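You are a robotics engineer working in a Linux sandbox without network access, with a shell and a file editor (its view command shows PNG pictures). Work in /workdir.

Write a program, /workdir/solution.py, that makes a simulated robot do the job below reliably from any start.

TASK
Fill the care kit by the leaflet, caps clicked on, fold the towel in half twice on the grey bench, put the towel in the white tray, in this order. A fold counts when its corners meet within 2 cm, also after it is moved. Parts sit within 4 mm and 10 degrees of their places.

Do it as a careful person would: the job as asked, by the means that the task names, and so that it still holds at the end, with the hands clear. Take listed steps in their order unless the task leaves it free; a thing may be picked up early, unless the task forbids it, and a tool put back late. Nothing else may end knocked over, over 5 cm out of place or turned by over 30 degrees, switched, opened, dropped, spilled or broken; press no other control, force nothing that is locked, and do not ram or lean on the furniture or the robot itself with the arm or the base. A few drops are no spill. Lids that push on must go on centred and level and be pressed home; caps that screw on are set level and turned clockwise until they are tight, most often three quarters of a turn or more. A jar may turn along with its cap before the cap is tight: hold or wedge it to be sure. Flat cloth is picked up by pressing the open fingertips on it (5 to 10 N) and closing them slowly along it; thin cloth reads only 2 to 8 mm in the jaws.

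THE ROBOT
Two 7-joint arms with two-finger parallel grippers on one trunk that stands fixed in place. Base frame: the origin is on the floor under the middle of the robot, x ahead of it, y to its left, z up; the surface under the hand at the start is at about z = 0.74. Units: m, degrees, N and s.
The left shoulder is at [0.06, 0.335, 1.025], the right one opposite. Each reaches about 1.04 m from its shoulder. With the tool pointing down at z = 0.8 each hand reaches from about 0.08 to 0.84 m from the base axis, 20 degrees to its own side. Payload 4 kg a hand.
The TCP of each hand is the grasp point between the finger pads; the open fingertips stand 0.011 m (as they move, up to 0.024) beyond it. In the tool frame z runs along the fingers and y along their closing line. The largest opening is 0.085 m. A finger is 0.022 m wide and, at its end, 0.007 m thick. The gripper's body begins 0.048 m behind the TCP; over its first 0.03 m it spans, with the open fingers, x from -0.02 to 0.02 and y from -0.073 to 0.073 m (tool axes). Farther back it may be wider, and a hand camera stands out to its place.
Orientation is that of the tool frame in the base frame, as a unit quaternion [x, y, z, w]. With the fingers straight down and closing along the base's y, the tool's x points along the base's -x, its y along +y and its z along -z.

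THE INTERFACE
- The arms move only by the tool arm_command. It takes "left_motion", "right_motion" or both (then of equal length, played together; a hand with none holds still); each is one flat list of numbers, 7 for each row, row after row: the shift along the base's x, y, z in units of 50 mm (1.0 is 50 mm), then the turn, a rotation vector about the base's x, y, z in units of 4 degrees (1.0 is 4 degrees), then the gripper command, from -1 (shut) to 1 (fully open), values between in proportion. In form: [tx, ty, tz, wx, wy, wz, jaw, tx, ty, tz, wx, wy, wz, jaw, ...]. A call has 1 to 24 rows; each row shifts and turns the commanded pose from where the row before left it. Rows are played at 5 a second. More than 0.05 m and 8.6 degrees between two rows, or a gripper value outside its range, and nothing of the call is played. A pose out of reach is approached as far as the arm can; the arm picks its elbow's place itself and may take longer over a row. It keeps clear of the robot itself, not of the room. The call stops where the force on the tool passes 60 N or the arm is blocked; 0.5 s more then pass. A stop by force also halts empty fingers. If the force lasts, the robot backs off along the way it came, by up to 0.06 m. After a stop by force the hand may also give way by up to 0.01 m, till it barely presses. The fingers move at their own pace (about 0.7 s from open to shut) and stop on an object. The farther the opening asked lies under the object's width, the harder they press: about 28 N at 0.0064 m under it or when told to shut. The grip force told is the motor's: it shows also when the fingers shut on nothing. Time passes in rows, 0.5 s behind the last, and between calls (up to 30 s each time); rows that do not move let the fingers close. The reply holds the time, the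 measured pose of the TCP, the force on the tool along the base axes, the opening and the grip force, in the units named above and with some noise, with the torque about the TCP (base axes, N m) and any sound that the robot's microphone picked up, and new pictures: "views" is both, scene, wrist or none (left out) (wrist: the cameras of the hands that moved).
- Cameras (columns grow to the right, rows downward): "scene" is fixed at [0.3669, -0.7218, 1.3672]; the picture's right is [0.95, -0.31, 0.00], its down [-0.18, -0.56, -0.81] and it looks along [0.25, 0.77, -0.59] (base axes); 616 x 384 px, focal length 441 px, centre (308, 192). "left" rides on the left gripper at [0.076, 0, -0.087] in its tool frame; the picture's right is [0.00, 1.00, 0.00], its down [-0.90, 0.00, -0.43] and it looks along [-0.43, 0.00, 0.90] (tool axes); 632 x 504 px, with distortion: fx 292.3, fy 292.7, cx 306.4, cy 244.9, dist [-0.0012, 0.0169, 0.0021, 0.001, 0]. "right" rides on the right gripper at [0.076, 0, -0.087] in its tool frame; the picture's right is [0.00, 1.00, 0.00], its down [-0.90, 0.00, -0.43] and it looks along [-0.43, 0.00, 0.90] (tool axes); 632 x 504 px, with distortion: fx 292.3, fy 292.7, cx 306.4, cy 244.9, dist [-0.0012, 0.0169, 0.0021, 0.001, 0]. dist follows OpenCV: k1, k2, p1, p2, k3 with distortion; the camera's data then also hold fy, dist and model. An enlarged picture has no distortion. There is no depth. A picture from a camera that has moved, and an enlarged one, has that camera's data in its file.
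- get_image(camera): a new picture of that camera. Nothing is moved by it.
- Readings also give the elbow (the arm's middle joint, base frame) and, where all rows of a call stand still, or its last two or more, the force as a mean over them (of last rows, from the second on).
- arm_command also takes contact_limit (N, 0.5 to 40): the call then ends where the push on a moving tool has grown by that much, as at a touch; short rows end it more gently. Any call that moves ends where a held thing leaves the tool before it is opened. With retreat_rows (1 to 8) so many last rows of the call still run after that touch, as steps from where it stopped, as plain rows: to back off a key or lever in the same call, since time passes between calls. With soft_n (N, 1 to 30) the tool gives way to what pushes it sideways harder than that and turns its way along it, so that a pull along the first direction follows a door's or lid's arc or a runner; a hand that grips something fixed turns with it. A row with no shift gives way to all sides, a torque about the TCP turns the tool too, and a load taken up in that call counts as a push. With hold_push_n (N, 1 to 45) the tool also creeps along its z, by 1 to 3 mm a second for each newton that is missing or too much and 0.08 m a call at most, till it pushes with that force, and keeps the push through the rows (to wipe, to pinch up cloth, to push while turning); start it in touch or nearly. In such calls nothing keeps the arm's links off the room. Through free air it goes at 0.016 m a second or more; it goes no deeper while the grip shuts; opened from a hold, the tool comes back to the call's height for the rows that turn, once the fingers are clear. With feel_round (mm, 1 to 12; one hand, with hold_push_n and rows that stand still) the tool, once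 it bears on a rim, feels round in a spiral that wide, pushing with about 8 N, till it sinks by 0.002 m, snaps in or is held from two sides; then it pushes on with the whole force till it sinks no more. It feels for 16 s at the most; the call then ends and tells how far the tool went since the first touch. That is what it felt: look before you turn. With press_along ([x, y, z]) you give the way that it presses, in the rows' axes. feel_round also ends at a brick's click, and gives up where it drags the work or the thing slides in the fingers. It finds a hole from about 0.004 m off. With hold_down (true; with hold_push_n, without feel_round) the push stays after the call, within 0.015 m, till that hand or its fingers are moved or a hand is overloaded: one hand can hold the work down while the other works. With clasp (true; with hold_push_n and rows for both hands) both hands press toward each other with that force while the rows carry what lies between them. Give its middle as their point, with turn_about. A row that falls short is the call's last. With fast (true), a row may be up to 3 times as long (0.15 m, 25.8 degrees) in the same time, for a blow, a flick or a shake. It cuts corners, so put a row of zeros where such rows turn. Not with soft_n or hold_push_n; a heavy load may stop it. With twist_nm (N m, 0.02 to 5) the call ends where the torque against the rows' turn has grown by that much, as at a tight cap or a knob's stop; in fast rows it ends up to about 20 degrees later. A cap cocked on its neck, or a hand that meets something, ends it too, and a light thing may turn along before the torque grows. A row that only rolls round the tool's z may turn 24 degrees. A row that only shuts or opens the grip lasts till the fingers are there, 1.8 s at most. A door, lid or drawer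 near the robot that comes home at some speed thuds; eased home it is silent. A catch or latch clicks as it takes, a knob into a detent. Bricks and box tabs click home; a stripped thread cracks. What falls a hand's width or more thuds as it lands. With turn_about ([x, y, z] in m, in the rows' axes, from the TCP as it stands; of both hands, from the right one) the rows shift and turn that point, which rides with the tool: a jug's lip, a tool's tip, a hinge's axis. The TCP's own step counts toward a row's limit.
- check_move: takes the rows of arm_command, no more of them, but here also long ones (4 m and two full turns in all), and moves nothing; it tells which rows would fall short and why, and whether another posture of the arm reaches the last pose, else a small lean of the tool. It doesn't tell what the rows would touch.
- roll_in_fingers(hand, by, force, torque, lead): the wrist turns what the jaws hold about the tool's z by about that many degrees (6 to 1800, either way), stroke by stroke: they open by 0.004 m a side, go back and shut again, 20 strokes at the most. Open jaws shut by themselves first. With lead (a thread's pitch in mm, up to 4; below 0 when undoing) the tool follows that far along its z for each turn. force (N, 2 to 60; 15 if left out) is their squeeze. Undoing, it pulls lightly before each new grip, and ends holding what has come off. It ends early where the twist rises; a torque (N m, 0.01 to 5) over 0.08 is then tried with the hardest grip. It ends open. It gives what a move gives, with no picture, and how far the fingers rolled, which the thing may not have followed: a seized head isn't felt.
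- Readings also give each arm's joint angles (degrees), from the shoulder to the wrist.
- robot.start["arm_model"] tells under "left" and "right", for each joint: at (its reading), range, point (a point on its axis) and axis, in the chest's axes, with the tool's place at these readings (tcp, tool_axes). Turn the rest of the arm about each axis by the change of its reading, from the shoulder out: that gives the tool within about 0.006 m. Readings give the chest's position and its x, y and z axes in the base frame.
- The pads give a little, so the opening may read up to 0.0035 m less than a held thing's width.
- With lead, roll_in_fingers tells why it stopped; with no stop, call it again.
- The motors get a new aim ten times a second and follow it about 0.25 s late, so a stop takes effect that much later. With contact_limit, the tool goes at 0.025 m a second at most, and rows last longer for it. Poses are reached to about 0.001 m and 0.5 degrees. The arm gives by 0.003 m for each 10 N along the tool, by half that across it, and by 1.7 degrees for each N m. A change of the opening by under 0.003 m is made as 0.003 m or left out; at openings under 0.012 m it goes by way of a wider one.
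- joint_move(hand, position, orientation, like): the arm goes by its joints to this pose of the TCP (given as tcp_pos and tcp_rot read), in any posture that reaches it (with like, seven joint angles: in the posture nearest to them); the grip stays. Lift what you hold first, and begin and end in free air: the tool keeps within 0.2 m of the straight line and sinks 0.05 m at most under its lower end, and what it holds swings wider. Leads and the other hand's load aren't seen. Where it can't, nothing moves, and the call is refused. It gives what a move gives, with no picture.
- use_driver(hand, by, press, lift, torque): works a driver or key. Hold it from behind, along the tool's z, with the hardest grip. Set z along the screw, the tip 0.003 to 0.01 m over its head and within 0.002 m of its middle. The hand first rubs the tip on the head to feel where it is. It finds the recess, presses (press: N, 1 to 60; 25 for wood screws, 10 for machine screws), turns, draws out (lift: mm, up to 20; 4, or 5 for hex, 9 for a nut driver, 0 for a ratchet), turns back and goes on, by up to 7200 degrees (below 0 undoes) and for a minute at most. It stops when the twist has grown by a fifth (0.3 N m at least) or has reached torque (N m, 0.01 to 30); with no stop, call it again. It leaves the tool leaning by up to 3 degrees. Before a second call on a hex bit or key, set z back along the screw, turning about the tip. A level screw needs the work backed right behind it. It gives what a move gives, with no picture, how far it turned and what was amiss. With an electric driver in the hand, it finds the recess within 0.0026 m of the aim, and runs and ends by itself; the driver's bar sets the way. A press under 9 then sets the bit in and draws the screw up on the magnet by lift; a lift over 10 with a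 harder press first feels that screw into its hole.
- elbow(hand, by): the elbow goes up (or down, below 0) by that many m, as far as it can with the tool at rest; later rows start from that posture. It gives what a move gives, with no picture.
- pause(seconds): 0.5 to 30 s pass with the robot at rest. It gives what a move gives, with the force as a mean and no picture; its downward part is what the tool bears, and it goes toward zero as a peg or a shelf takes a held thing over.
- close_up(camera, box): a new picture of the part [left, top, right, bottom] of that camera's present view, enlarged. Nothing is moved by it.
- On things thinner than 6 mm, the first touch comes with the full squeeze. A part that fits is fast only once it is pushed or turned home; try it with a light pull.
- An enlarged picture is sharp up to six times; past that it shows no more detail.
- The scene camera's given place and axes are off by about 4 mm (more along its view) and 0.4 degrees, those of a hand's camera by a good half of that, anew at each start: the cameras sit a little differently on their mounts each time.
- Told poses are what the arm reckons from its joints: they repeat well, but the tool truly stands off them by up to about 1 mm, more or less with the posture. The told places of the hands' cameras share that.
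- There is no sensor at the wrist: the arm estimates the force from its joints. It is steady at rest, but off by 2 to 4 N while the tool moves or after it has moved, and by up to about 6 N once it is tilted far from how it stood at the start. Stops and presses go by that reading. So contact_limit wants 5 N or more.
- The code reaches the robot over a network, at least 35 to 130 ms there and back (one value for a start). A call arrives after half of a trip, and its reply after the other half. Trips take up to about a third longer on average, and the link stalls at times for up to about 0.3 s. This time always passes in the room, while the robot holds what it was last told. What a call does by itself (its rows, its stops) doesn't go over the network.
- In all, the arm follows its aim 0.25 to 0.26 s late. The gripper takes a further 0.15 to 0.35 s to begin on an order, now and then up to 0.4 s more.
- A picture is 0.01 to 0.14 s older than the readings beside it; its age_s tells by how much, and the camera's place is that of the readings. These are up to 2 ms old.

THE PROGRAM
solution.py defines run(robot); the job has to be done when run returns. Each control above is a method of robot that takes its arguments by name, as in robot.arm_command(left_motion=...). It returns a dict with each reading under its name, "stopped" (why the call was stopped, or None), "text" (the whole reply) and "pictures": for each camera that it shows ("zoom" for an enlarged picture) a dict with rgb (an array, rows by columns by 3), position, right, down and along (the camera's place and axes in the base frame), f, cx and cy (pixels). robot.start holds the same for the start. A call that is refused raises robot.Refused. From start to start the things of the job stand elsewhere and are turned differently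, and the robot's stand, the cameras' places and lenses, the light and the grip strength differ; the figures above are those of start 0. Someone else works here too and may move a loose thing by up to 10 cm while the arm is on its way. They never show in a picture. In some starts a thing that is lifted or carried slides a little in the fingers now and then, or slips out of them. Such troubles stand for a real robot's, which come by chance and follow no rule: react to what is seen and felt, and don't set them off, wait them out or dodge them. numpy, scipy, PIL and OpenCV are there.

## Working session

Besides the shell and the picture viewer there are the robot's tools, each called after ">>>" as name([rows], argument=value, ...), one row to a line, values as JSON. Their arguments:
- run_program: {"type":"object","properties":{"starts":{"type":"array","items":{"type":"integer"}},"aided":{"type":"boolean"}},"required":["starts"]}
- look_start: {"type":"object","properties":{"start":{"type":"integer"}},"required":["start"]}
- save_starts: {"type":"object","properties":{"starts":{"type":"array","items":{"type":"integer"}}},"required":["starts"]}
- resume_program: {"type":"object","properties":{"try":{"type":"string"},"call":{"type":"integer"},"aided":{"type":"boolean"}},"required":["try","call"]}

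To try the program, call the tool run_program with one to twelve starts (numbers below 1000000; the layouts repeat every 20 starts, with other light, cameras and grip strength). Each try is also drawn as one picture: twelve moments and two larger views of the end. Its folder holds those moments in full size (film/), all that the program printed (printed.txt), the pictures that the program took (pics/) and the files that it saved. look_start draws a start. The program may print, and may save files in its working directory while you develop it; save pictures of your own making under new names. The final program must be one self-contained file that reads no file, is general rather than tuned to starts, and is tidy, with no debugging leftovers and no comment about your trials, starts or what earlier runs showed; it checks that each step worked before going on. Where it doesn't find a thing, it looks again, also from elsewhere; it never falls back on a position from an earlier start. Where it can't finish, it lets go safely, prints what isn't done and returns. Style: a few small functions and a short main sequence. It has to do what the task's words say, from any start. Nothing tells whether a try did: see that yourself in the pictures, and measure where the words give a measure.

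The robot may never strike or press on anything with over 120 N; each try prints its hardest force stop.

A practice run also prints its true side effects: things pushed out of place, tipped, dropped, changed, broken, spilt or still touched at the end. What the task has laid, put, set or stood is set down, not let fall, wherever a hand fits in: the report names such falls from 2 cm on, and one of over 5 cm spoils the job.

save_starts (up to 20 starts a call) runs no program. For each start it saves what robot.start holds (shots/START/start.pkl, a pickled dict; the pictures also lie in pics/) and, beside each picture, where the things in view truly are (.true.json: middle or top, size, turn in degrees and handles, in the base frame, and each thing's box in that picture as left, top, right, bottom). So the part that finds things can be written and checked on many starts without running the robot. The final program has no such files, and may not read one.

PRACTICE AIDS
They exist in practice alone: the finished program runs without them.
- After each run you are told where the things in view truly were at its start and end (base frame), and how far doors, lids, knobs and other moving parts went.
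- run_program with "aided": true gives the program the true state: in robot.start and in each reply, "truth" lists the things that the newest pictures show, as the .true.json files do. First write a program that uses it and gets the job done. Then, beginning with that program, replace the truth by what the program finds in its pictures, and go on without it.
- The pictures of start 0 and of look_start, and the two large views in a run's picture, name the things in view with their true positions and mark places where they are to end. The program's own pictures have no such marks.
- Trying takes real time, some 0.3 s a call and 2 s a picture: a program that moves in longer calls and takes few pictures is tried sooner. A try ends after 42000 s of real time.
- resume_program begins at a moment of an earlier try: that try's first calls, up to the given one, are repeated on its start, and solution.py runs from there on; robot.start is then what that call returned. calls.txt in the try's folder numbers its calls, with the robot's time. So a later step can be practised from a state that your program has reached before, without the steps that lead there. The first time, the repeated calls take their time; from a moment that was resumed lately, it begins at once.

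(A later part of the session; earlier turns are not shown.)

```bash
cd /workdir && cp final_081.py solution.py && ls && wc -l src/*.py && cat freeze.sh build.sh make_final.py
```

```text
__pycache__
build.sh
cal011.pkl
cv.py
dev.py
dr.py
drape.py
ed.py
exp_air.py
exp_air2.py
exp_air3.py
exp_face.py
exp_flap.py
exp_fold.py
exp_fold2.py
exp_grip.py
exp_kit1.py
exp_kit2.py
exp_kit20.py
exp_lab.py
exp_lay.py
exp_pat.py
exp_reach.py
exp_reach2.py
exp_reach3.py
exp_reach4.py
exp_rel.py
exp_rel2.py
exp_towel1.py
exp_towel10.py
exp_towel11.py
exp_towel12.py
exp_towel13.py
exp_towel14.py
exp_towel15.py
exp_towel16.py
exp_towel17.py
exp_towel18.py
exp_towel19.py
exp_towel2.py
exp_towel20.py
exp_towel21.py
exp_towel22.py
exp_towel3.py
exp_towel4.py
exp_towel5.py
exp_towel6.py
exp_towel7.py
exp_towel8.py
exp_towel9.py
f2.py
f3.py
fake.py
final.py
final_063.py
final_081.py
flank_set.pkl
flank_set.py
fold1_pics.json
freeze.sh
j2.py
j3.py
jl.py
js.py
k10.py
k9.py
kd.py
kin.py
kl.py
lg.py
lib0.py
lk.py
lv.py
m1.py
m2.py
m3.py
m4.py
make_final.py
mont.py
old_a_base1.py
old_b_kit1.py
old_c_towel1.py
old_c_towel2.py
old_c_towel3.py
old_c_towel4.py
old_c_towel5.py
old_c_towel6.py
old_c_towel7.py
old_src10
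old_src11
old_src12
old_src13
old_src14
old_src15
old_src16
old_src17
old_src18
old_src19
old_src8
old_src9
pe.py
pf.py
pics
pv.py
pv2.py
pv3.py
queue.txt
runs
shots
smoke_towel.py
sol.py
sol_062.py
sol_070.py
sol_077.py
sol_078.py
sol_079.py
sol_080.py
sol_082.py
solution.py
src
src_062
src_063
src_070
src_077
src_078
src_079
src_080
src_081
src_082
src_pre_fallen
start0
states079.pkl
t1.py
t10.py
t11.py
t11b.py
t11h.py
t12.py
t13.py
t14.py
t15.py
t16.py
t17.py
t18.py
t19.py
t2.py
t20.py
t21.py
t22.py
t23.py
t24.py
t25.py
t26.py
t27.py
t28.py
t29.py
t3.py
t30.py
t31.py
t32.py
t33.py
t34.py
t35.py
t36.py
t37.py
t38.py
t39.py
t4.py
t40.py
t41.py
t42.py
t43.py
t44.py
t45.py
t46.py
t47.py
t48.py
t5.py
t50.py
t51.py
t52.py
t53.py
t54.py
t55.py
t56.py
t57.py
t58.py
t59.py
t6.py
t60.py
t61.py
t62.py
t63.py
t64.py
t65.py
t66.py
t67.py
t68.py
t69.py
t7.py
t8.py
t9.py
tl.py
tl2.py
trays.json
truth.py
v1.py
v2.py
v3.py
v5.py
variant.py
viz
vz.py
z1.py
z2.py
   391 src/a_base.py
   701 src/b_kit.py
   309 src/c_towel.py
   637 src/d_fold.py
    35 src/e_main.py
  2073 total
#!/bin/sh
# freeze.sh DRIVER RUN: solution.py = the dev driver on a frozen copy of the source
cd /workdir; ./build.sh; cp sol.py sol_$2.py; rm -rf src_$2; cp -r src src_$2
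sed -e "s/^import os, sol,/import os, sol_$2 as sol,/" -e "s/^from sol import/from sol_$2 import/" $1.py > solution.py; head -3 solution.py
#!/bin/sh
cd /workdir; cat src/[a-z]_*.py > sol.py
"""sol.py without the development lines -> final.py"""
import re, subprocess, ast, sys
subprocess.run('./build.sh')
s=open('sol.py').read()
s=s.replace('''    def note(self, part, shift):
        pass

''','')
s=s.replace('''            self.checked = self.robot.check_move(**motions)["text"]
            return "short" not in self.checked
''','''            return "short" not in self.robot.check_move(**motions)["text"]
''')
s=s.replace('except self.robot.Refused as why:\n            print("   now refused", why)\n','except self.robot.Refused:\n')
s=s.replace('except Spoilt as trouble:\n                print("SPOILT", trouble)\n','except Spoilt:\n')
keep=('Not done','Beginning anew')
s=''.join(l for l in s.splitlines(True) if not(re.match(r'\s*(print\(|self\.note\()',l) and not any(k in l for k in keep)))
tree=ast.parse(s)
for f in ast.walk(tree):
    if isinstance(f,ast.FunctionDef):
        st={n.id for n in ast.walk(f) if isinstance(n,ast.Name) and isinstance(n.ctx,ast.Store)}
        ld={n.id for n in ast.walk(f) if isinstance(n,ast.Name) and isinstance(n.ctx,ast.Load)}
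        un=(st|{a.arg for a in f.args.args})-ld-{'_','self'}
        if un: print('unused in',f.name,un)
names=[n.name for n in ast.walk(tree) if isinstance(n,(ast.FunctionDef,ast.ClassDef))]+[t.id for n in tree.body if isinstance(n,ast.Assign) for u in n.targets for t in ast.walk(u) if isinstance(t,ast.Name)]
print('never used:',[n for n in names if len(re.findall(r'\b'+n+r'\b',s))<2 and n not in('run','__init__')])
open('final.py','w').write(s); print(len(s.splitlines()),'lines; longest',max(map(len,s.splitlines())))
```

```bash
cd /workdir && cat src/d_fold.py
```

```text
class Pinches:
    """Both hands upright on a line of the towel. The line's angle is the bearing from the right hand to the left."""
    length, widest = TOWEL_SIDE - BITE, 0.4

    def __init__(self, centre, angle, span, end_centre):
        self.span, self.turn, self.room = span, {}, 0.155
        for hand in HANDS:
            ends = [(a, easy_yaw(hand, self.point(hand, c, a))) for c, a in ((centre, angle), (end_centre, 90))]
            twist = {turn: max(abs(a + turn - easy) for a, easy in ends) for turn in range(-360, 541, 180)}
            outward = [turn for turn in twist if (turn % 360 == 180) == (hand == "left") and twist[turn] < 140]
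            turn = min(outward or twist, key=twist.get)
            self.turn[hand] = min([turn + skew for skew in (0, 15, -15, 30, -30, 45, -45)], key=lambda t: max(
                18, np.linalg.norm(level_pose(hand, self.point(hand, centre, angle), 0.0, angle + t, BITE)[4:6])))
            self.room = self.room if outward else 0.22

    def point(self, hand, centre, angle):
        return centre + SIDE[hand] * self.span / 2 * heading(angle)

    def poses(self, centre, angle, up, opening=0.0, tilt=(0.0, 0.0)):
        """The hands lean apart as they need room."""
        apart = np.clip((self.room - self.span) * 160, 0, 18)
        return {h: level_pose(h, self.point(h, centre, angle), up, angle + turn, opening,
                              tilt - SIDE[h] * apart * heading(angle + turn) * np.sign(heading(turn)[0]))
                for h, turn in self.turn.items()}

    def hanging(self, x, y, up):
        return self.poses(np.array([x, y - 0.4 * max(0.26 - self.span, 0.0)]), 90, up, tilt=X * np.clip((x - 0.26) * 200, -20, 0))


class Faces:
    """Both hands on the corners of an edge, which they hold from the sides by its faces."""
    length, widest = TOWEL_SIDE - AHEAD, TOWEL_SIDE - 2 * DEPTH + 0.016

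    def __init__(self, span):
        self.span = min(span, TOWEL_SIDE - 2 * DEPTH - 0.012)

    def poses(self, centre, angle, up, turned):
        """The hands roll, so that the towel leaves them ahead (turned 0), downward (1) or backward (2)."""
        tilt = TILT + np.interp(turned, [0.0, 1.0, 1.5], [0, 10, -5])
        return {h: easy_face_pose(h, centre + SIDE[h] * self.span / 2 * heading(angle), up, angle - 90, tilt, 80 * turned, 8 * turned)
                for h in HANDS}

    def hanging(self, x, y, up):
        return self.poses(np.array([x, y]), 90, up, 1.0)

    def flat(self, centre):
        return self.poses(centre + 0.118 * X, 90, 0.018, 1.4)


def drawn_back(p, way, rise, upright):
    """The leant hand with its fingertips drawn back level and raised, and leant less by upright degrees."""
    new = np.r_[p[:4], p[4:6] - upright * unit(p[4:6]), p[6]]
    return changed(new, fingertip(p) + at_height(-way * unit(p[4:6]), rise) - fingertip(new))


def laying_way(centre, angle, swerve, tilts):
    """Poses of the right hand, which holds the folded towel by its corners, from over the tray's empty part till it lies there.
    The towel is drawn out along its diagonal, far enough to leave no pleat, and swerves to pass clear of the parts in the foam."""
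    end, draw = from_frame(np.r_[centre, angle], [-0.058, -0.047]), 0.182 * heading(angle + 45 + swerve)
    return [easy_face_pose("right", end + along * draw, 0.018 + 0.146 * rise, angle + 45 * turned, np.interp(turned, [0, 1], tilts), 90 * turned)
            for along, rise, turned in LAY]


class Towel:
    """Spreads, folds and stows the towel. The corners that the heap is pinched by stay creased; creased points to their side."""

    def __init__(self, arms):
        self.arms = arms
        self.front = self.left = self.spot = None
        self.creased = np.zeros(2)
        self.flat = self.missed = False

    # ------------------------------------------------------------ looking

    def view(self, target, distance, yaw, lean=9.0, off_axis=16.5, outward=None, **others):
        """The left hand's picture of a place on the bench."""
        p = within_reach("left", view_pose(at_height(target, BENCH_Z), distance, yaw, lean, off_axis), outward)
        self.arms.move({"left": p, **others}, step=0.05, rest=1, views="wrist")
        return self.arms.seen("left")

    def survey_bench(self):
        """Measure the bench's front and left edges, and the left camera's mounting."""
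        for target, yaw in (((0.42, 0.28), 270), ((0.35, 0.25), 180), ((0.45, 0.1), 270), ((0.45, 0.45), 270)):
            pictures = [self.view(target, 0.52, yaw)]
            guess = find_bench(pictures[0])
            if guess is None:
                continue
            pictures += [self.view(guess[:2] + place, 0.26, yaw, 0, 20, X)
                         for place, yaw in (((0.14, -0.05), 270), ((0.07, -0.1), 180), ((0.14, -0.06), 90))]
            corner, mount, share = fit_edges(bench_edges, [dict(p, rgb=p["rgb"][..., 2:].repeat(3, axis=2)) for p in pictures],
                                             guess, np.zeros(6), 0.012)
            print("bench", corner.round(4).tolist(), (mount * 1000).round(1), round(share, 2))
            if share > 0.6:
                self.arms.mount["left"] = mount
                self.front, self.left = from_frame(corner, [0.0, -0.15])[0], from_frame(corner, [0.12, 0.0])[1]
                self.spot = np.array([np.clip(0.36, self.front + 0.035, self.front + 0.085) + TOWEL_SIDE / 2, self.left - 0.17])
                return
        raise Failed("the bench's edges were not found")

    def park(self, y):
        """The right hand's waiting pose. A twisted arm is brought there at once, from far enough back to swing clear of the leaflet."""
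        arms, p = self.arms, pose([0.48, y, BENCH_Z + 0.28], 205)
        if arms.twisted("right"):
            here = arms.pose["right"]
            back = changed(here, [min(0.4 - here[0], 0.0), -0.04, 0.0], z=max(here[2], BENCH_Z + 0.23), opening=OPEN)
            arms.go("right", within_reach("right", back), step=0.05)
            arms.untwist("right", p)
        return p

    def on_bench(self, places):
        return (places[..., 0] > self.front + 0.003) & (places[..., 1] < self.left - 0.003)

    def shape(self, picture, centre, half):
        """Outline and area of the towel round a place. Beyond the bench's edges, the floor is of a warm colour too."""
        plan = Plan(centre, half, 0.001, BENCH_Z + 0.003)
        return outline(plan, plan.draw(picture, warmth(picture)) > np.where(self.on_bench(plan.points), 0.45, 0.85))

    def shape_below(self, place, distance=0.24):
        """The towel's outline and area round a place, seen from straight above."""
        yaw = 90 if self.arms.pose["left"][3] < 150 else 270
        points, area = self.shape(self.view(place, distance, yaw, 0, 20, X), place, 0.17)
        self.note("find")
        if area < 0.002:
            raise Spoilt("the towel is not where it should be")
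        return points, area

    def look(self, centre, room=0.0):
        """Outline and area of the towel, seen from above."""
        yaw = min((180, 270), key=lambda y: abs(y - self.arms.pose["left"][3]))
        picture = self.view(centre, 0.45, yaw, right=self.park(min(centre[1] - 0.38, -0.25) - room))
        self.arms.untwist("right")
        return self.shape(picture, centre, 0.35)

    def locate(self):
        """The towel's outline and area from right above it. It is looked for where it is laid out, then round about."""
        for place in self.spot + [(0.0, -0.02), (0.0, -0.25), (0.2, 0.0), (-0.15, 0.0)]:
            points, area = self.look(place)
            if area > 0.004:
                middle = points.mean(axis=0)
                return self.look(middle) if np.linalg.norm(middle - place) > 0.08 else (points, area)
        raise Failed("the towel was not found on the bench")

    def find(self, corner, reach, layered=False):
        """The corner as it is seen from straight above."""
        points = self.shape_below(corner.point(0.02, 0.02))[0]
        tip = tip_near(points, corner.place, heading(corner.angle - SIDE[corner.hand] * 45), reach)
        if tip is None:
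            raise Spoilt("a corner is not where it should be")
        place = outer_corner(points, Corner(corner.hand, tip.place, corner.angle)) if layered else tip.place
        return Corner(corner.hand, place, wrap(bearing(tip.inward) + SIDE[corner.hand] * 45))

    # ------------------------------------------------------------ handling cloth

    def sweep(self, poses, opening, sides):
        """Work the fingers slowly to an opening while one fingertip of each hand keeps its place."""
        paths, steps = {}, int(max(abs(opening - p[6]) for p in poses.values()) / 0.007) + 1
        for h, p in poses.items():
            gaps = p[6] + np.clip(np.arange(-1, steps + 2) / steps, 0, 1) * (opening - p[6])
            sway = 0.0006 * rotation(p).apply([1.0, 0.0, 0.0])
            paths[h] = [changed(opened(p, gaps[k], sides[h]), sway * (k % 2), opening=gaps[k + 1]) for k in range(steps + 2)]
        if self.arms.play(paths):
            self.arms.move({h: path[-1] for h, path in paths.items()}, rest=2)

    def press(self, poses, force):
        """Set the fingertips down. Returns the poses in which they press with that force."""
        arms = self.arms
        arms.move({h: changed(p, 0.025 * UP) for h, p in poses.items()}, step=0.025, rest=2)
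        free = {h: arms.force(h)[2] for h in poses}
        poses = {h: changed(p, -(0.001 + 0.0003 * force) * UP) for h, p in poses.items()}
        arms.move({h: changed(p, 0.012 * UP) for h, p in poses.items()}, poses, step=0.02, rest=2)
        return {h: changed(p, np.clip((arms.force(h)[2] - free[h] - force) * 0.0003, -0.003, 0.006) * UP) for h, p in poses.items()}

    def glide(self, *goals, speed=0.02, rest=0, **options):
        """Move through the goals with a gentle start and stop, so that the towel does not swing."""
        hands = list(goals[0])
        nodes = np.array([[self.arms.pose[h] for h in hands]] + [[goal[h] for h in hands] for goal in goals])
        spans = np.abs(np.diff(nodes, axis=0))
        cost = np.maximum(np.linalg.norm(spans[..., :3], axis=-1) / speed,
                          (spans[..., 3] + np.linalg.norm(spans[..., 4:6], axis=-1)) / 8).max(axis=1)
        run = np.r_[0, np.cumsum(cost + 1e-6)]
        pace = np.r_[np.convolve(np.ones(int(np.ceil(run[-1]))), np.ones(4) / 4), np.zeros(rest)]
        reached = np.cumsum(pace) / pace.sum() * run[-1]
        return self.arms.play({h: [np.array([np.interp(r, run, column) for column in nodes[:, k].T]) for r in reached]
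                               for k, h in enumerate(hands)}, **options)

    def gripping(self, hand):
        return self.arms.pose[hand][6] == 0.0 and self.arms.width(hand) > THICKNESS[1][0]

    def feels(self, hand, layers):
        """Whether what the fingers hold is as thick as so many layers."""
        return THICKNESS[layers][0] < self.arms.width(hand) < THICKNESS[layers][1]

    def carry(self, *goals, **options):
        """Glide with the towel in every hand that moves."""
        why = self.glide(*goals, **options)
        if why or not all(map(self.gripping, goals[0])):
            raise Spoilt(why or "the towel is not in the fingers")

    def let_go(self, hands, opening):
        """Open the fingers, draw them back and go up."""
        arms = self.arms
        arms.move({h: changed(arms.pose[h], opening=opening) for h in hands}, rest=1)
        back = {h: within_reach(h, changed(arms.pose[h], -0.05 * rotation(arms.pose[h]).apply(UP))) for h in hands}
        arms.move(back, {h: within_reach(h, changed(p, 0.05 * UP)) for h, p in back.items()}, step=0.025)

    def withdraw(self, uppers, way=0.035, rise=0.003, upright=0.0):
        """Lift the upper fingers, which are on these sides, and draw the lower ones out from under the towel."""
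        arms = self.arms
        self.sweep({h: arms.pose[h] for h in uppers}, 0.018, {h: -side for h, side in uppers.items()})
        back = {h: within_reach(h, drawn_back(arms.pose[h], way, rise, upright)) for h in uppers}
        arms.move(back, step=0.012)
        arms.move({h: within_reach(h, changed(p, 0.08 * UP)) for h, p in back.items()}, rest=1)
        self.note("off")

    def put_down(self):
        """Let go of the towel, in the middle of the free part of the bench if the hands hold it up, and go up."""
        arms = self.arms
        shut = [h for h in HANDS if arms.pose[h][6] == 0.0]
        ends = [fingertip(arms.pose[h]) for h in shut if self.gripping(h)]
        if any(end[2] > BENCH_Z + 0.04 for end in ends):
            middle = np.mean(ends, axis=0)
            shift = at_height(self.spot - middle[:2], 0.0)
            self.glide(*[{h: within_reach(h, changed(arms.pose[h], step)) for h in shut} for step in (
                0.04 * UP, shift - 0.06 * np.r_[X, 0.0] + 0.04 * UP, shift + np.r_[0.06 * X, BENCH_Z + 0.05 - middle[2]])], speed=0.03)
        if shut:
            self.let_go(shut, 0.05)

    def push(self, stops, force):
        """Set the left hand's open fingertips on the towel and take it through the stops, each a dict of poses by hand."""
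        arms, start = self.arms, stops[0]["left"]
        arms.go("left", changed(start, 0.1 * UP), step=0.05)
        arms.untwist("left")
        sunk = self.press({"left": start}, force)["left"][:3] - start[:3]
        self.glide(*[dict(stop, left=changed(stop["left"], sunk)) for stop in stops], speed=0.015)
        arms.go("left", changed(stops[-1]["left"], 0.02 * UP), changed(stops[-1]["left"], 0.08 * UP), step=0.03)
        self.note("slid")

    def smooth(self, corner, start, layers):
        """Stroke out over a corner with the left hand's shut fingertips just clear of so many layers, to lay ridges and curls flat."""
        ends = corner.point(*start), corner.point(-0.004, 0.002)
        yaw = bearing(ends[0] - ends[1]) + 180 + SIDE[corner.hand] * 90
        first, last = [level_pose("left", end, layers * PLY + 0.0026, yaw) for end in ends]
        self.arms.go("left", changed(first, 0.06 * UP), step=0.05)
        self.arms.go("left", changed(first, 0.008 * UP), first, step=0.02, rest=1)
        self.note("stroke")
        self.glide({"left": last}, speed=0.01, rest=1)
        self.note("stroked")
        self.arms.go("left", changed(last, 0.05 * UP), step=0.025)
        self.note("smooth")

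    def at_edge(self, x, out, up, opening, tilt=FLAT):
        """The left hand, held nearly flat, with the end of its lower pad so far out from the bench's left edge."""
        return face_pose("left", np.array([x, self.left + out]), up, 0.0, opening, tilt)

    def take_left(self, place, grip):
        """Wedge the left hand's lower finger under what droops over the left edge beside a corner's place, and shut.
        If what it gets is too thick or too thin, it lets go again. Returns whether it holds."""
        arms, x = self.arms, place[0] + grip.ahead
        clear, wedge = [[self.at_edge(x, out, up, 0.078, tilt) for out, up, tilt in way]
< truncated lines 262-382 >
...]
        for _, grip in options[:12]:
            centre, angle, span, _ = grip.line()
            hold = Pinches(centre, angle, span, self.spot)
            ok = self.arms.reaches(*self.approach(hold, centre, angle), hold.poses(centre, angle, 0.0, BITE), *self.raised(hold, centre, angle))
            print("option", (centre * 1000).round().tolist(), round(angle), round(span, 3), hold.turn, ok)
            usable += [(grip, hold)] * ok
            if len(usable) > skip:
                break
        if not usable:
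            raise Failed("the towel shows no edge that the hands can take")
        return usable[-1]

    def comb(self, hold, flat=False):
        """Pull the hanging towel taut between the hands, and draw it onto the bench over the front edge, if flat then all of it."""
        arms, y, top = self.arms, self.spot[1], hold.length + 0.047
        self.note("lifted")
        before = hold.span - np.linalg.norm(fingertip(arms.pose["left"]) - fingertip(arms.pose["right"]))
        hold.span = min(hold.span + 0.12, hold.widest)
        arms.move(hold.hanging(self.front + 0.08, y, top), step=0.005, contact_limit=5)
        hold.span = before + np.linalg.norm(fingertip(arms.pose["left"]) - fingertip(arms.pose["right"])) - 0.005
        print("span", round(hold.span, 3))
        self.carry(hold.hanging(self.front + 0.06, y, top))
        end = hold.flat(self.spot) if flat else hold.hanging(self.spot[0] - TOWEL_SIDE / 2 + hold.length - 0.015, y, 0.055)
        self.carry(*[hold.hanging(self.front + x, y, up) for x, up in ((-0.035, top - 0.02), (-0.035, top - 0.11), (0.12, 0.09))], end, rest=1)
        self.note("drawn")

    def lay_out(self, grip, hold):
        """Pinch the towel up by two tips, comb it and let go. The inner fingers keep their place as they shut."""
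        arms = self.arms
        above, near = self.approach(hold, *grip.line()[:2])
        arms.move(above, step=0.05)
        for hand in HANDS:
            arms.untwist(hand)
        arms.move(near, step=0.05, rest=2, views="wrist")
        grip.ends = {h: t.quality > 0.1 and tip_near(self.shape(arms.seen(h), t.place, 0.16)[0], t.place, t.inward, 0.015) or t
                     for h, t in grip.ends.items()}
        centre, angle, hold.span, inward = grip.line()
        poses = self.press(hold.poses(centre, angle, PLY / 2, BITE, inward * np.degrees(PLY / BITE)), PRESS)
        self.note("pressed")
        self.sweep(poses, 0.0, {h: np.round(rotation(p).apply([0.0, 1.0, 0.0])[:2] @ inward * 0.7) for h, p in poses.items()})
        self.note("shut")
        hold.span -= 0.008
        self.carry(hold.poses(centre + inward * BITE / 2, angle, 0.04), speed=0.02)
        self.carry(*self.raised(hold, centre, angle), speed=0.04)
        self.creased = np.array([-inward, heading(angle)]) @ self.creased if self.creased.any() else X
        self.flat = False
        self.comb(hold)
        self.glide(hold.hanging(arms.pose["left"][0] + 0.02, self.spot[1], 0.005), rest=1)
        self.let_go(HANDS, 0.06)

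    def spread(self):
        """Lay the towel out till its near corners are clean. Returns them."""
        best, stalled, combed = 0.0, 0, False
        for _ in range(7):
            points, area = self.locate()
            self.note(f"look area {area:.4f}")
            best, stalled = max(best, area), 0 if area > best + 0.003 or area > 0.078 else stalled + 1
            found = [t for t in tips(points) if self.on_bench(t.place)]
            print([((t.place * 1000).round().tolist(), round(t.angle), round(float(t.quality), 2)) for t in found if t.angle < 125])
            corners = near_corners(points, area)
            if corners:
                return corners
            try:
                self.lay_out(*self.choose_grip(ranked(points, found, combed, self.creased), stalled // 2 % 2))
                combed = True
            except Spoilt as trouble:
                print("SPOILT", trouble)
                self.put_down()
                combed = False
        raise Failed("the towel could not be spread out")

    # ------------------------------------------------------------ folding

    def take_edge(self, left, right):
        """Take the near corners by their faces, the right one first, and lift the towel.
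        If the left hand gets no grip, the right one draws the towel back from the edge."""
        arms, grip = self.arms, CREASED if self.creased @ (X - Y) < -0.5 else CLEAN
        self.take_right(self.find(right, 0.03))
        self.note("right off")
        back = changed(arms.pose["right"], -0.01 * UP)
        try:
            next(place for place in self.pulls(self.find(left, 0.1), grip) if self.take_left(place, grip))
        except Spoilt:
            self.carry({"right": back}, rest=1)
            self.withdraw({"right": -1.0})
            raise
        self.note("left off")
        ends = [fingertip(arms.pose[h])[:2] for h in HANDS]
        hold = Faces(np.linalg.norm(ends[0] - ends[1]))
        centre, angle, top = np.mean(ends, axis=0), bearing(ends[0] - ends[1]), np.array([self.front + 0.08, self.spot[1]])
        self.carry({h: changed(arms.pose[h], 0.015 * UP) for h in HANDS}, hold.poses(centre, angle, 0.04, 0.0))
        self.note("held")
        self.carry(*[hold.poses(centre + share * (top - centre), angle + share * (90 - angle), up, turned)
                     for share, up, turned in ((0.3, 0.16, 0.8), (1.0, hold.length + 0.047, 1.0))], speed=0.04)
        return hold

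    def draw_out(self):
        """Bring the towel to lie flat with its far edge in the hands. Each pass swaps the near and the far edge;
        creased corners must be in the hands in the last one, so that they end up inside."""
        for _ in range(6):
            hold = self.take_edge(*self.spread())
            last = self.flat and self.creased[0] < 0.4
            self.creased, self.flat = self.creased * [-1, 1], True
            self.comb(hold, flat=not last)
            if last:
                return hold
            self.withdraw(SIDE)
        raise Spoilt("the towel does not stay flat")

    def first_fold(self, hold):
        """Lay the far edge, which the hands hold, onto the near one. If its corners are not clean, it is laid back.
        The hands stop short by what the corners creep on when they are let go."""
        arms, radius = self.arms, TOWEL_SIDE / 2 - AHEAD
        near = {h: fingertip(arms.pose[h])[:2] + (0.045 - hold.length) * X + SIDE[h] * 0.02 * Y for h in HANDS}
        uneven = (hold.span + 0.005 + 2 * DEPTH - TOWEL_SIDE) / 2

        def arc(turn):
            left, right = [near[h] + turn / 180 * creep * X for h, creep in zip(HANDS, CREEP)]
            along, ahead = unit(left - right), AHEAD + radius * (1 + heading(turn)[0])
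            return hold.poses((left + right) / 2 - ahead * across(along) + uneven * along, bearing(along),
                              0.011 + 0.7 * radius * heading(turn)[1], np.interp(turn, [8, 45, 75, 170], [1.5, 1.0, 1.0, 0.0]))

        for turns, reach in (((45, 60, 75, 90, 105), 0.09), ((120, 140), 0.04)):
            self.carry(*map(arc, turns), rest=1, views="wrist")
            self.note("arc")
            seen = {h: outermost(self.shape(arms.seen(h), near[h], 0.16)[0], Corner(h, near[h], 0.0), reach) for h in HANDS}
            near = {h: place for h, (place, _) in seen.items()}
            self.note("near", seen)
        if max(gap for _, gap in seen.values()) > 0.013 or not 0.272 < np.linalg.norm(near["left"] - near["right"]) < 0.31 \
                or abs(uneven) > 0.008:
            self.carry(*map(arc, (120, 90, 60, 45)), hold.flat(self.spot), speed=0.03, rest=1)
            self.withdraw(SIDE)
            raise Spoilt("the corners are not clean")
        self.carry(arc(155), arc(168), arc(180), speed=0.012, rest=1)
        self.note("landed")
        self.withdraw(SIDE)

    def second_fold(self):
        """Pull the left end over the bench's edge, grip it and peel it over onto the right end. Returns the corners there.
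        It goes beyond them by what it creeps back later."""
        points, area = self.look(self.spot - 0.075 * X, 0.3)
        self.note("FOLD1")
        if not neat(points, area, TOWEL_SIDE):
            raise Spoilt("the first fold is askew")
        corners = quad(points)
        angle = bearing(corners[0] - corners[1]) - 90
        for hand, place in zip(("right", "left"), corners[1::-1]):
            self.smooth(Corner(hand, place, angle), STROKE_FROM[hand], 2)
        left = Corner("left", self.find(Corner("left", corners[0], angle), 0.04).place, angle)
        for end in self.pulls(left, STRIP):
            near = self.find(Corner("right", end - 0.285 * Y, 0.0), 0.05, layered=True).place
            self.note("stack", near)
            if self.take_left(end, STRIP):
                break
        self.note("left off")
        start, corners = fingertip(self.arms.pose["left"])[:2], Corner("right", near, bearing(end - near) - 90)
        goal = corners.point(start[0] - end[0] - 0.002, end[1] - start[1] - 0.0065)
        way = [{"left": face_pose("left", start + share * (goal - start), up, share * corners.angle, 0.0, tilt)} for share, up, tilt in PEEL]
        self.carry(*way[:-4])
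        self.carry(*way[-4:], speed=0.015, rest=1)
        self.note("over")
        self.withdraw({"left": -1.0})
        return corners

    # ------------------------------------------------------------ stowing

    def check_folded(self, corners):
        """Look whether the towel is a neat square. Returns its corners as they are seen."""
        points, area = self.shape_below(corners.point(0.075, 0.075), 0.3)
        self.note("FOLD2")
        tip = tip_near(points, corners.place, heading(corners.angle + 45), 0.04)
        if not neat(points, area, TOWEL_SIDE / 2) or tip is None:
            raise Spoilt("the second fold is askew")
        return Corner("right", tip.place, (cv2.minAreaRect((points * 1000).astype(np.float32))[2] + 45) % 90 - 45)

    def pat(self, corners):
        """Press the folded towel's corners together with the shut fingertips."""
        self.push([{"left": level_pose("left", corners.point(0.018, 0.014), 4 * PLY, self.arms.pose["left"][3])}], 6.0)

    def pick_folded(self, corners):
        """Turn the folded towel's open side out over the left edge, and take it with the left hand. Returns the corners' place."""
        return next(place for place in self.pulls(Corner("left", corners.place, corners.angle + 90), SQUARE) if self.take_left(place, SQUARE))

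    def hand_over(self, place):
        """Lift the folded towel, whose corners lie at a place beside the left hand's fingers, and pass them to the right hand.
        Till that has them, the gripped edge is kept level, or the layers would part; then the corners are turned up.
        The right fingers slide up to the corners nearly shut, which straightens them."""
        arms = self.arms
        self.note("left off")
        start, top = fingertip(arms.pose["left"])[:2], np.array([max(0.4, self.front + 0.12), self.left - 0.22])
        self.carry(*[{"left": face_pose("left", start + share * (top - start), up, 0.0, 0.0, tilt, roll)} for share, up, tilt, roll in LIFT],
                   speed=0.025, rest=2)

        def both(turn, further):
            left, right = [face_pose(h, top, LIFT[-1][1] + turn / 900, 0.0, 0.0, tilt, 90) for h, tilt in zip(HANDS, (LIFT[-1][2] + turn, 88 - turn))]
            tips = fingertip(left) + rotation(left).apply([place[0] - start[0], 0.0, start[1] - place[1]])
            return {"left": left, "right": changed(right, tips + rotation(right).apply([STACK_GRIP[0] + further, 0.0, STACK_GRIP[1]]) - fingertip(right))}

        for further in (0.0, 0.008):
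            grip = both(0, further)["right"]
            before, below = [changed(grip, rotation(grip).apply([0.028, 0.0, z]), opening=0.07) for z in (-0.07, 0.0)]
            arms.go("right", before, step=0.05)
            self.note("offered")
            arms.go("right", below, step=0.02, rest=1)
            arms.go("right", changed(below, opening=0.016), rest=1)
            arms.go("right", changed(grip, opening=0.016), step=0.01, rest=1)
            self.note("combed")
            arms.go("right", grip, rest=1)
            self.note("right off")
            if self.feels("right", 4):
                self.carry(*[both(turn, further) for turn in (11, 22, 33, 43)])
                self.note("both")
                self.let_go(["left"], 0.03)
                arms.go("left", changed(arms.pose["left"], 0.12 * np.r_[Y, 0.0]))
                self.note("passed")
                return
            self.let_go(["right"], 0.07)
        raise Spoilt("the right hand did not get all layers")

    def choose_way(self, tray):
        """The easiest way into the tray's empty part. The right hand keeps off the foam's side, and if it can off the leaflet's;
        leant too far, it would touch the rim."""
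        centre = from_frame(tray, POCKET)
        easy, ways = easy_yaw("right", centre), []
        for side, tilts in itertools.product(SWERVE, LAY_TILTS):
            angle = easy - 157 + wrap(tray[2] + side - easy + 157)
            way = laying_way(centre, angle, SWERVE[side], tilts)
            strain = max(abs(stretch("right", p) - 0.48) for p in way) + max(abs(p[3] - easy) for p in way) / 1500
            lean = max(np.linalg.norm(p[4:6]) for p in way)
            ways.append((strain + 0.15 * max(heading(angle)[1], 0.0) + 0.03 * max(lean - 50, 0.0) - sum(tilts) / 200, way))
        for _, way in sorted(ways, key=lambda option: option[0]):
            if self.arms.reaches(*[{"right": p} for p in (*way, drawn_back(way[-1], *OUT_OF_TRAY))]):
                print("way", round(way[-1][3] - 180), np.round([np.linalg.norm(p[4:6]) for p in way]).tolist())
                return [{"right": p} for p in way]
        raise Spoilt("the tray is out of reach")

    def lay_in(self, tray):
        """Lay the towel that hangs in the right hand into the tray."""
        way = self.choose_way(tray)
        self.carry(way[0], speed=0.03, rest=2)
        self.note("overtray")
        self.carry(*way[1:], speed=0.018, rest=1)
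        self.note("laid")
        self.withdraw({"right": -1.0}, *OUT_OF_TRAY)

    def check_stowed(self, tray):
        """Look whether the towel lies in the tray's empty part as a neat square."""
        arms, centre = self.arms, from_frame(tray, POCKET)
        arms.go("right", within_reach("right", changed(arms.pose["right"], z=BENCH_Z + 0.17)))
        view = view_pose(at_height(centre, BENCH_Z), 0.3, arms.pose["right"][3], 0, 20)
        arms.go("right", within_reach("right", view), rest=1, views="wrist")
        points, area = self.shape(arms.seen("right"), centre, 0.14)
        self.note("END")
        if not neat(points, area, TOWEL_SIDE / 2) or np.abs(to_frame(tray, points) - POCKET).max() > 0.112:
            raise Failed("the towel does not lie neatly in the tray")
```

```bash
cd /workdir && sed -n 258,386p src/d_fold.py
```

```text
        """Wedge the left hand's lower finger under what droops over the left edge beside a corner's place, and shut.
        If what it gets is too thick or too thin, it lets go again. Returns whether it holds."""
        arms, x = self.arms, place[0] + grip.ahead
        clear, wedge = [[self.at_edge(x, out, up, 0.078, tilt) for out, up, tilt in way]
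                        for way in (CLEAR_OF_EDGE, WEDGE if place[1] > self.left + 0.022 else SHORT_WEDGE)]
        arms.go("left", *clear, step=0.04)
        arms.go("left", *wedge, step=0.012, rest=1)
        self.note("under")
        self.sweep({"left": arms.pose["left"]}, 0.0, {"left": -1.0})
        arms.go("left", arms.pose["left"], rest=1)
        self.note("gripped")
        if self.feels("left", grip.layers):
            return True
        self.sweep({"left": arms.pose["left"]}, 0.03, {"left": -1.0})
        arms.go("left", changed(arms.pose["left"], 0.02 * np.r_[Y, 0.0]), *clear[::-1], step=0.025)
        return False

    def pulled_corner(self, end, square):
        """Where a corner lies after it was pulled to a place beyond the left edge, and whether it can be gripped there.
        What droops is out of sight. The folded towel is measured by its inner side, for it slides off if it is pulled too far."""
        ahead, aim = end.place
        points = self.shape_below(end.point(0.02, 0.075 if square else 0.035), 0.3 if square else 0.24)[0]
        x = points[np.abs(points[:, 1] - self.left + 0.012) < 0.012, 0].min(initial=9.0) - (aim - self.left + 0.024) * heading(end.angle)[1]
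        x = min(x, max(ahead, x - 0.012))
        beside = points[np.abs(points[:, 0] - x - 0.035) < 0.035, 1]
        y = beside.min(initial=9.0) + TOWEL_SIDE / 2 + 0.007 if square else beside.max(initial=-9.0)
        print("   edge", round(x - ahead, 3), "overhang", round(y - self.left, 3), round(beside.max(initial=-9.0) - self.left, 3))
        if abs(y - self.left) > 0.08 or abs(x - ahead) > 0.05:
            raise Spoilt("the towel's corner did not come along")
        if square and -0.01 < y - aim < 0.008:
            return np.array([x, (y + aim) / 2 - 0.002]), True
        if not square and self.left + 0.003 < y < aim + 0.013:
            return np.array([x, aim]), True
        return np.array([x, y + 0.004]), False

    def pulls(self, corner, grip):
        """Pull a corner out over the bench's left edge and yield its place, for each try at a grip.
        A right hand that holds the towel follows, with more slack each time."""
        farthest = SHOULDER["left"][0] + np.sqrt(0.634 ** 2 - (self.left + 0.05) ** 2) - grip.ahead
        ahead = min(max(corner.place[0], 0.31, self.front + 0.05), farthest)
        for out, apart in zip(grip.overhangs, (0.262, 0.238, 0.22)):
            end = Corner("left", np.array([ahead, self.left + out]), grip.angle)
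            stops = [{"left": pad_pose(c, grip.layers)} for c in (corner, end)]
            if self.gripping("right"):
                stops[0]["right"], stops[1]["right"] = self.arms.pose["right"], easy_face_pose("right", end.point(AHEAD, apart), 0.022, 0.0)
            self.push(stops, 6.0)
            place, ready = self.pulled_corner(end, grip is SQUARE)
            if ready:
                yield place
            corner = Corner("left", place, grip.angle)
        raise Spoilt("the left hand did not get the towel's edge")

    def hanging_tip(self, views, place):
        """The corner that hangs free near a place, as the right hand sees it from these views, or None."""
        arms, pictures, pixels = self.arms, [], []
        for view in views:
            arms.go("right", view, step=0.025, rest=2, views="wrist")
            self.note("flank")
            wide = arms.seen("right")
            pictures.append(arms.close_up("right", wide, place, 0.07))
            mask = warmth(pictures[-1], bench_colour(wide)) > np.where(self.on_bench(sight_ends(pictures[-1])), 0.61, 0.85)
            pixels.append(lowest_point(pictures[-1], mask, place, 0.062))
        if any(pixel is None for pixel in pixels):
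            return None
        tip, miss = triangulate(pictures, pixels, place)
        print("   flank", ((tip - place) * 1000).round().tolist(), round(miss * 1000, 1))
        self.note("tip", tip)
        return tip if miss < 0.004 and np.linalg.norm(tip - place) < 0.055 and tip[2] > BENCH_Z + 0.01 else None

    def take_right(self, corner):
        """The left hand pinches the right side edge up, and the right hand shuts on the corner that then hangs free.
        Its far finger keeps short of the cloth beyond the pinch. If that fails, the edge is set down again;
        the next try leaves a flap of another length."""
        arms, yaw = self.arms, 270 + corner.angle
        flap = FLAPS["missed" if self.missed else "creased" if self.creased @ (X + Y) < -0.5 else "clean"]
        pinch = touch_pose(corner.point(flap + BITE / 2, 0.028), PLY, yaw, (0.0, 0.0), BITE)
        lifted = touch_pose(corner.point(flap - 0.005, 0.028), 0.06 + flap / 2, yaw, -35 * heading(corner.angle + 90), 0.0)

        def round_tip(tip, *shifts):
            def poses(back):
                p = face_pose("right", tip, 0.0, corner.angle, 0.0, 55, np.interp(tip[2] - lifted[2], [-0.04, -0.015], [-65, -10]), back)
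                return [changed(p, tip + rotation(p).apply(np.add([AHEAD, 0.0, DEPTH], shift)) - fingertip(p), opening=0.07) for shift in shifts]
            return eased("right", poses)

        low = at_height(corner.point(flap - 0.04, -0.017), BENCH_Z + 0.035)
        wait, = round_tip(low, (0.03, 0.0, -0.13))
        arms.move({"left": changed(pinch, 0.08 * UP), "right": wait}, step=0.05)
        self.sweep(self.press({"left": pinch}, PRESS), 0.0, {"left": -1.0})
        pinched = arms.pose["left"]
        self.carry({"left": lifted})
        for aside in (0.0, 0.016, -0.016):
            tip = self.hanging_tip(round_tip(low, *[(-0.015, aside + y, -0.09) for y in (0.027, -0.027)]), low + [-0.005, -0.003, 0.033])
            if tip is None:
                continue
            narrower = np.clip((tip - fingertip(lifted)) @ rotation(wait).apply([0.0, 1.0, 0.0]) + 0.005, 0.0, 0.02)
            before, grip = [changed(p, opening=p[6] - narrower) for p in round_tip(tip, *[(0.0, -narrower / 2, z) for z in (-0.05, 0.0)])]
            arms.go("right", before, grip, step=0.015, rest=1, contact_limit=15)
            arms.go("right", changed(grip, opening=0.0), rest=1)
            self.note("rightgrip")
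            if self.feels("right", 1):
                self.missed = False
                self.let_go(["left"], 0.04)
                return self.carry({"right": easy_face_pose("right", corner.point(AHEAD - 0.01, DEPTH + 0.01), 0.022, corner.angle)})
            arms.go("right", grip, before, step=0.025)
        self.missed = not self.missed
        arms.go("right", wait, step=0.025)
        self.carry({"left": changed(pinched, 0.012 * UP)})
        raise Spoilt("the right hand did not get the corner")

    # ------------------------------------------------------------ spreading

    def raised(self, hold, centre, angle):
        """The way up from two pinches to where the towel hangs free."""
        top = np.array([self.front + 0.08, self.spot[1]])
        return [hold.poses(centre + share * (top - centre), angle + share * (90 - angle), up)
                for share, up in ((0.3, 0.16), (0.65, 0.26))] + [hold.hanging(*top, hold.length + 0.047)]

    def approach(self, hold, centre, angle):
        """The way to just above two pinches."""
        poses = hold.poses(centre, angle, 0.1, BITE)
        return {h: within_reach(h, changed(p, at_height(0.03 * SIDE[h] * heading(angle), 0.08))) for h, p in poses.items()}, poses

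    def choose_grip(self, options, skip):
        """The best pair of tips that the hands can take and lay out, after skipping so many."""
        usable = []
        for _, grip in options[:12]:
            centre, angle, span, _ = grip.line()
            hold = Pinches(centre, angle, span, self.spot)
            ok = self.arms.reaches(*self.approach(hold, centre, angle), hold.poses(centre, angle, 0.0, BITE), *self.raised(hold, centre, angle))
```

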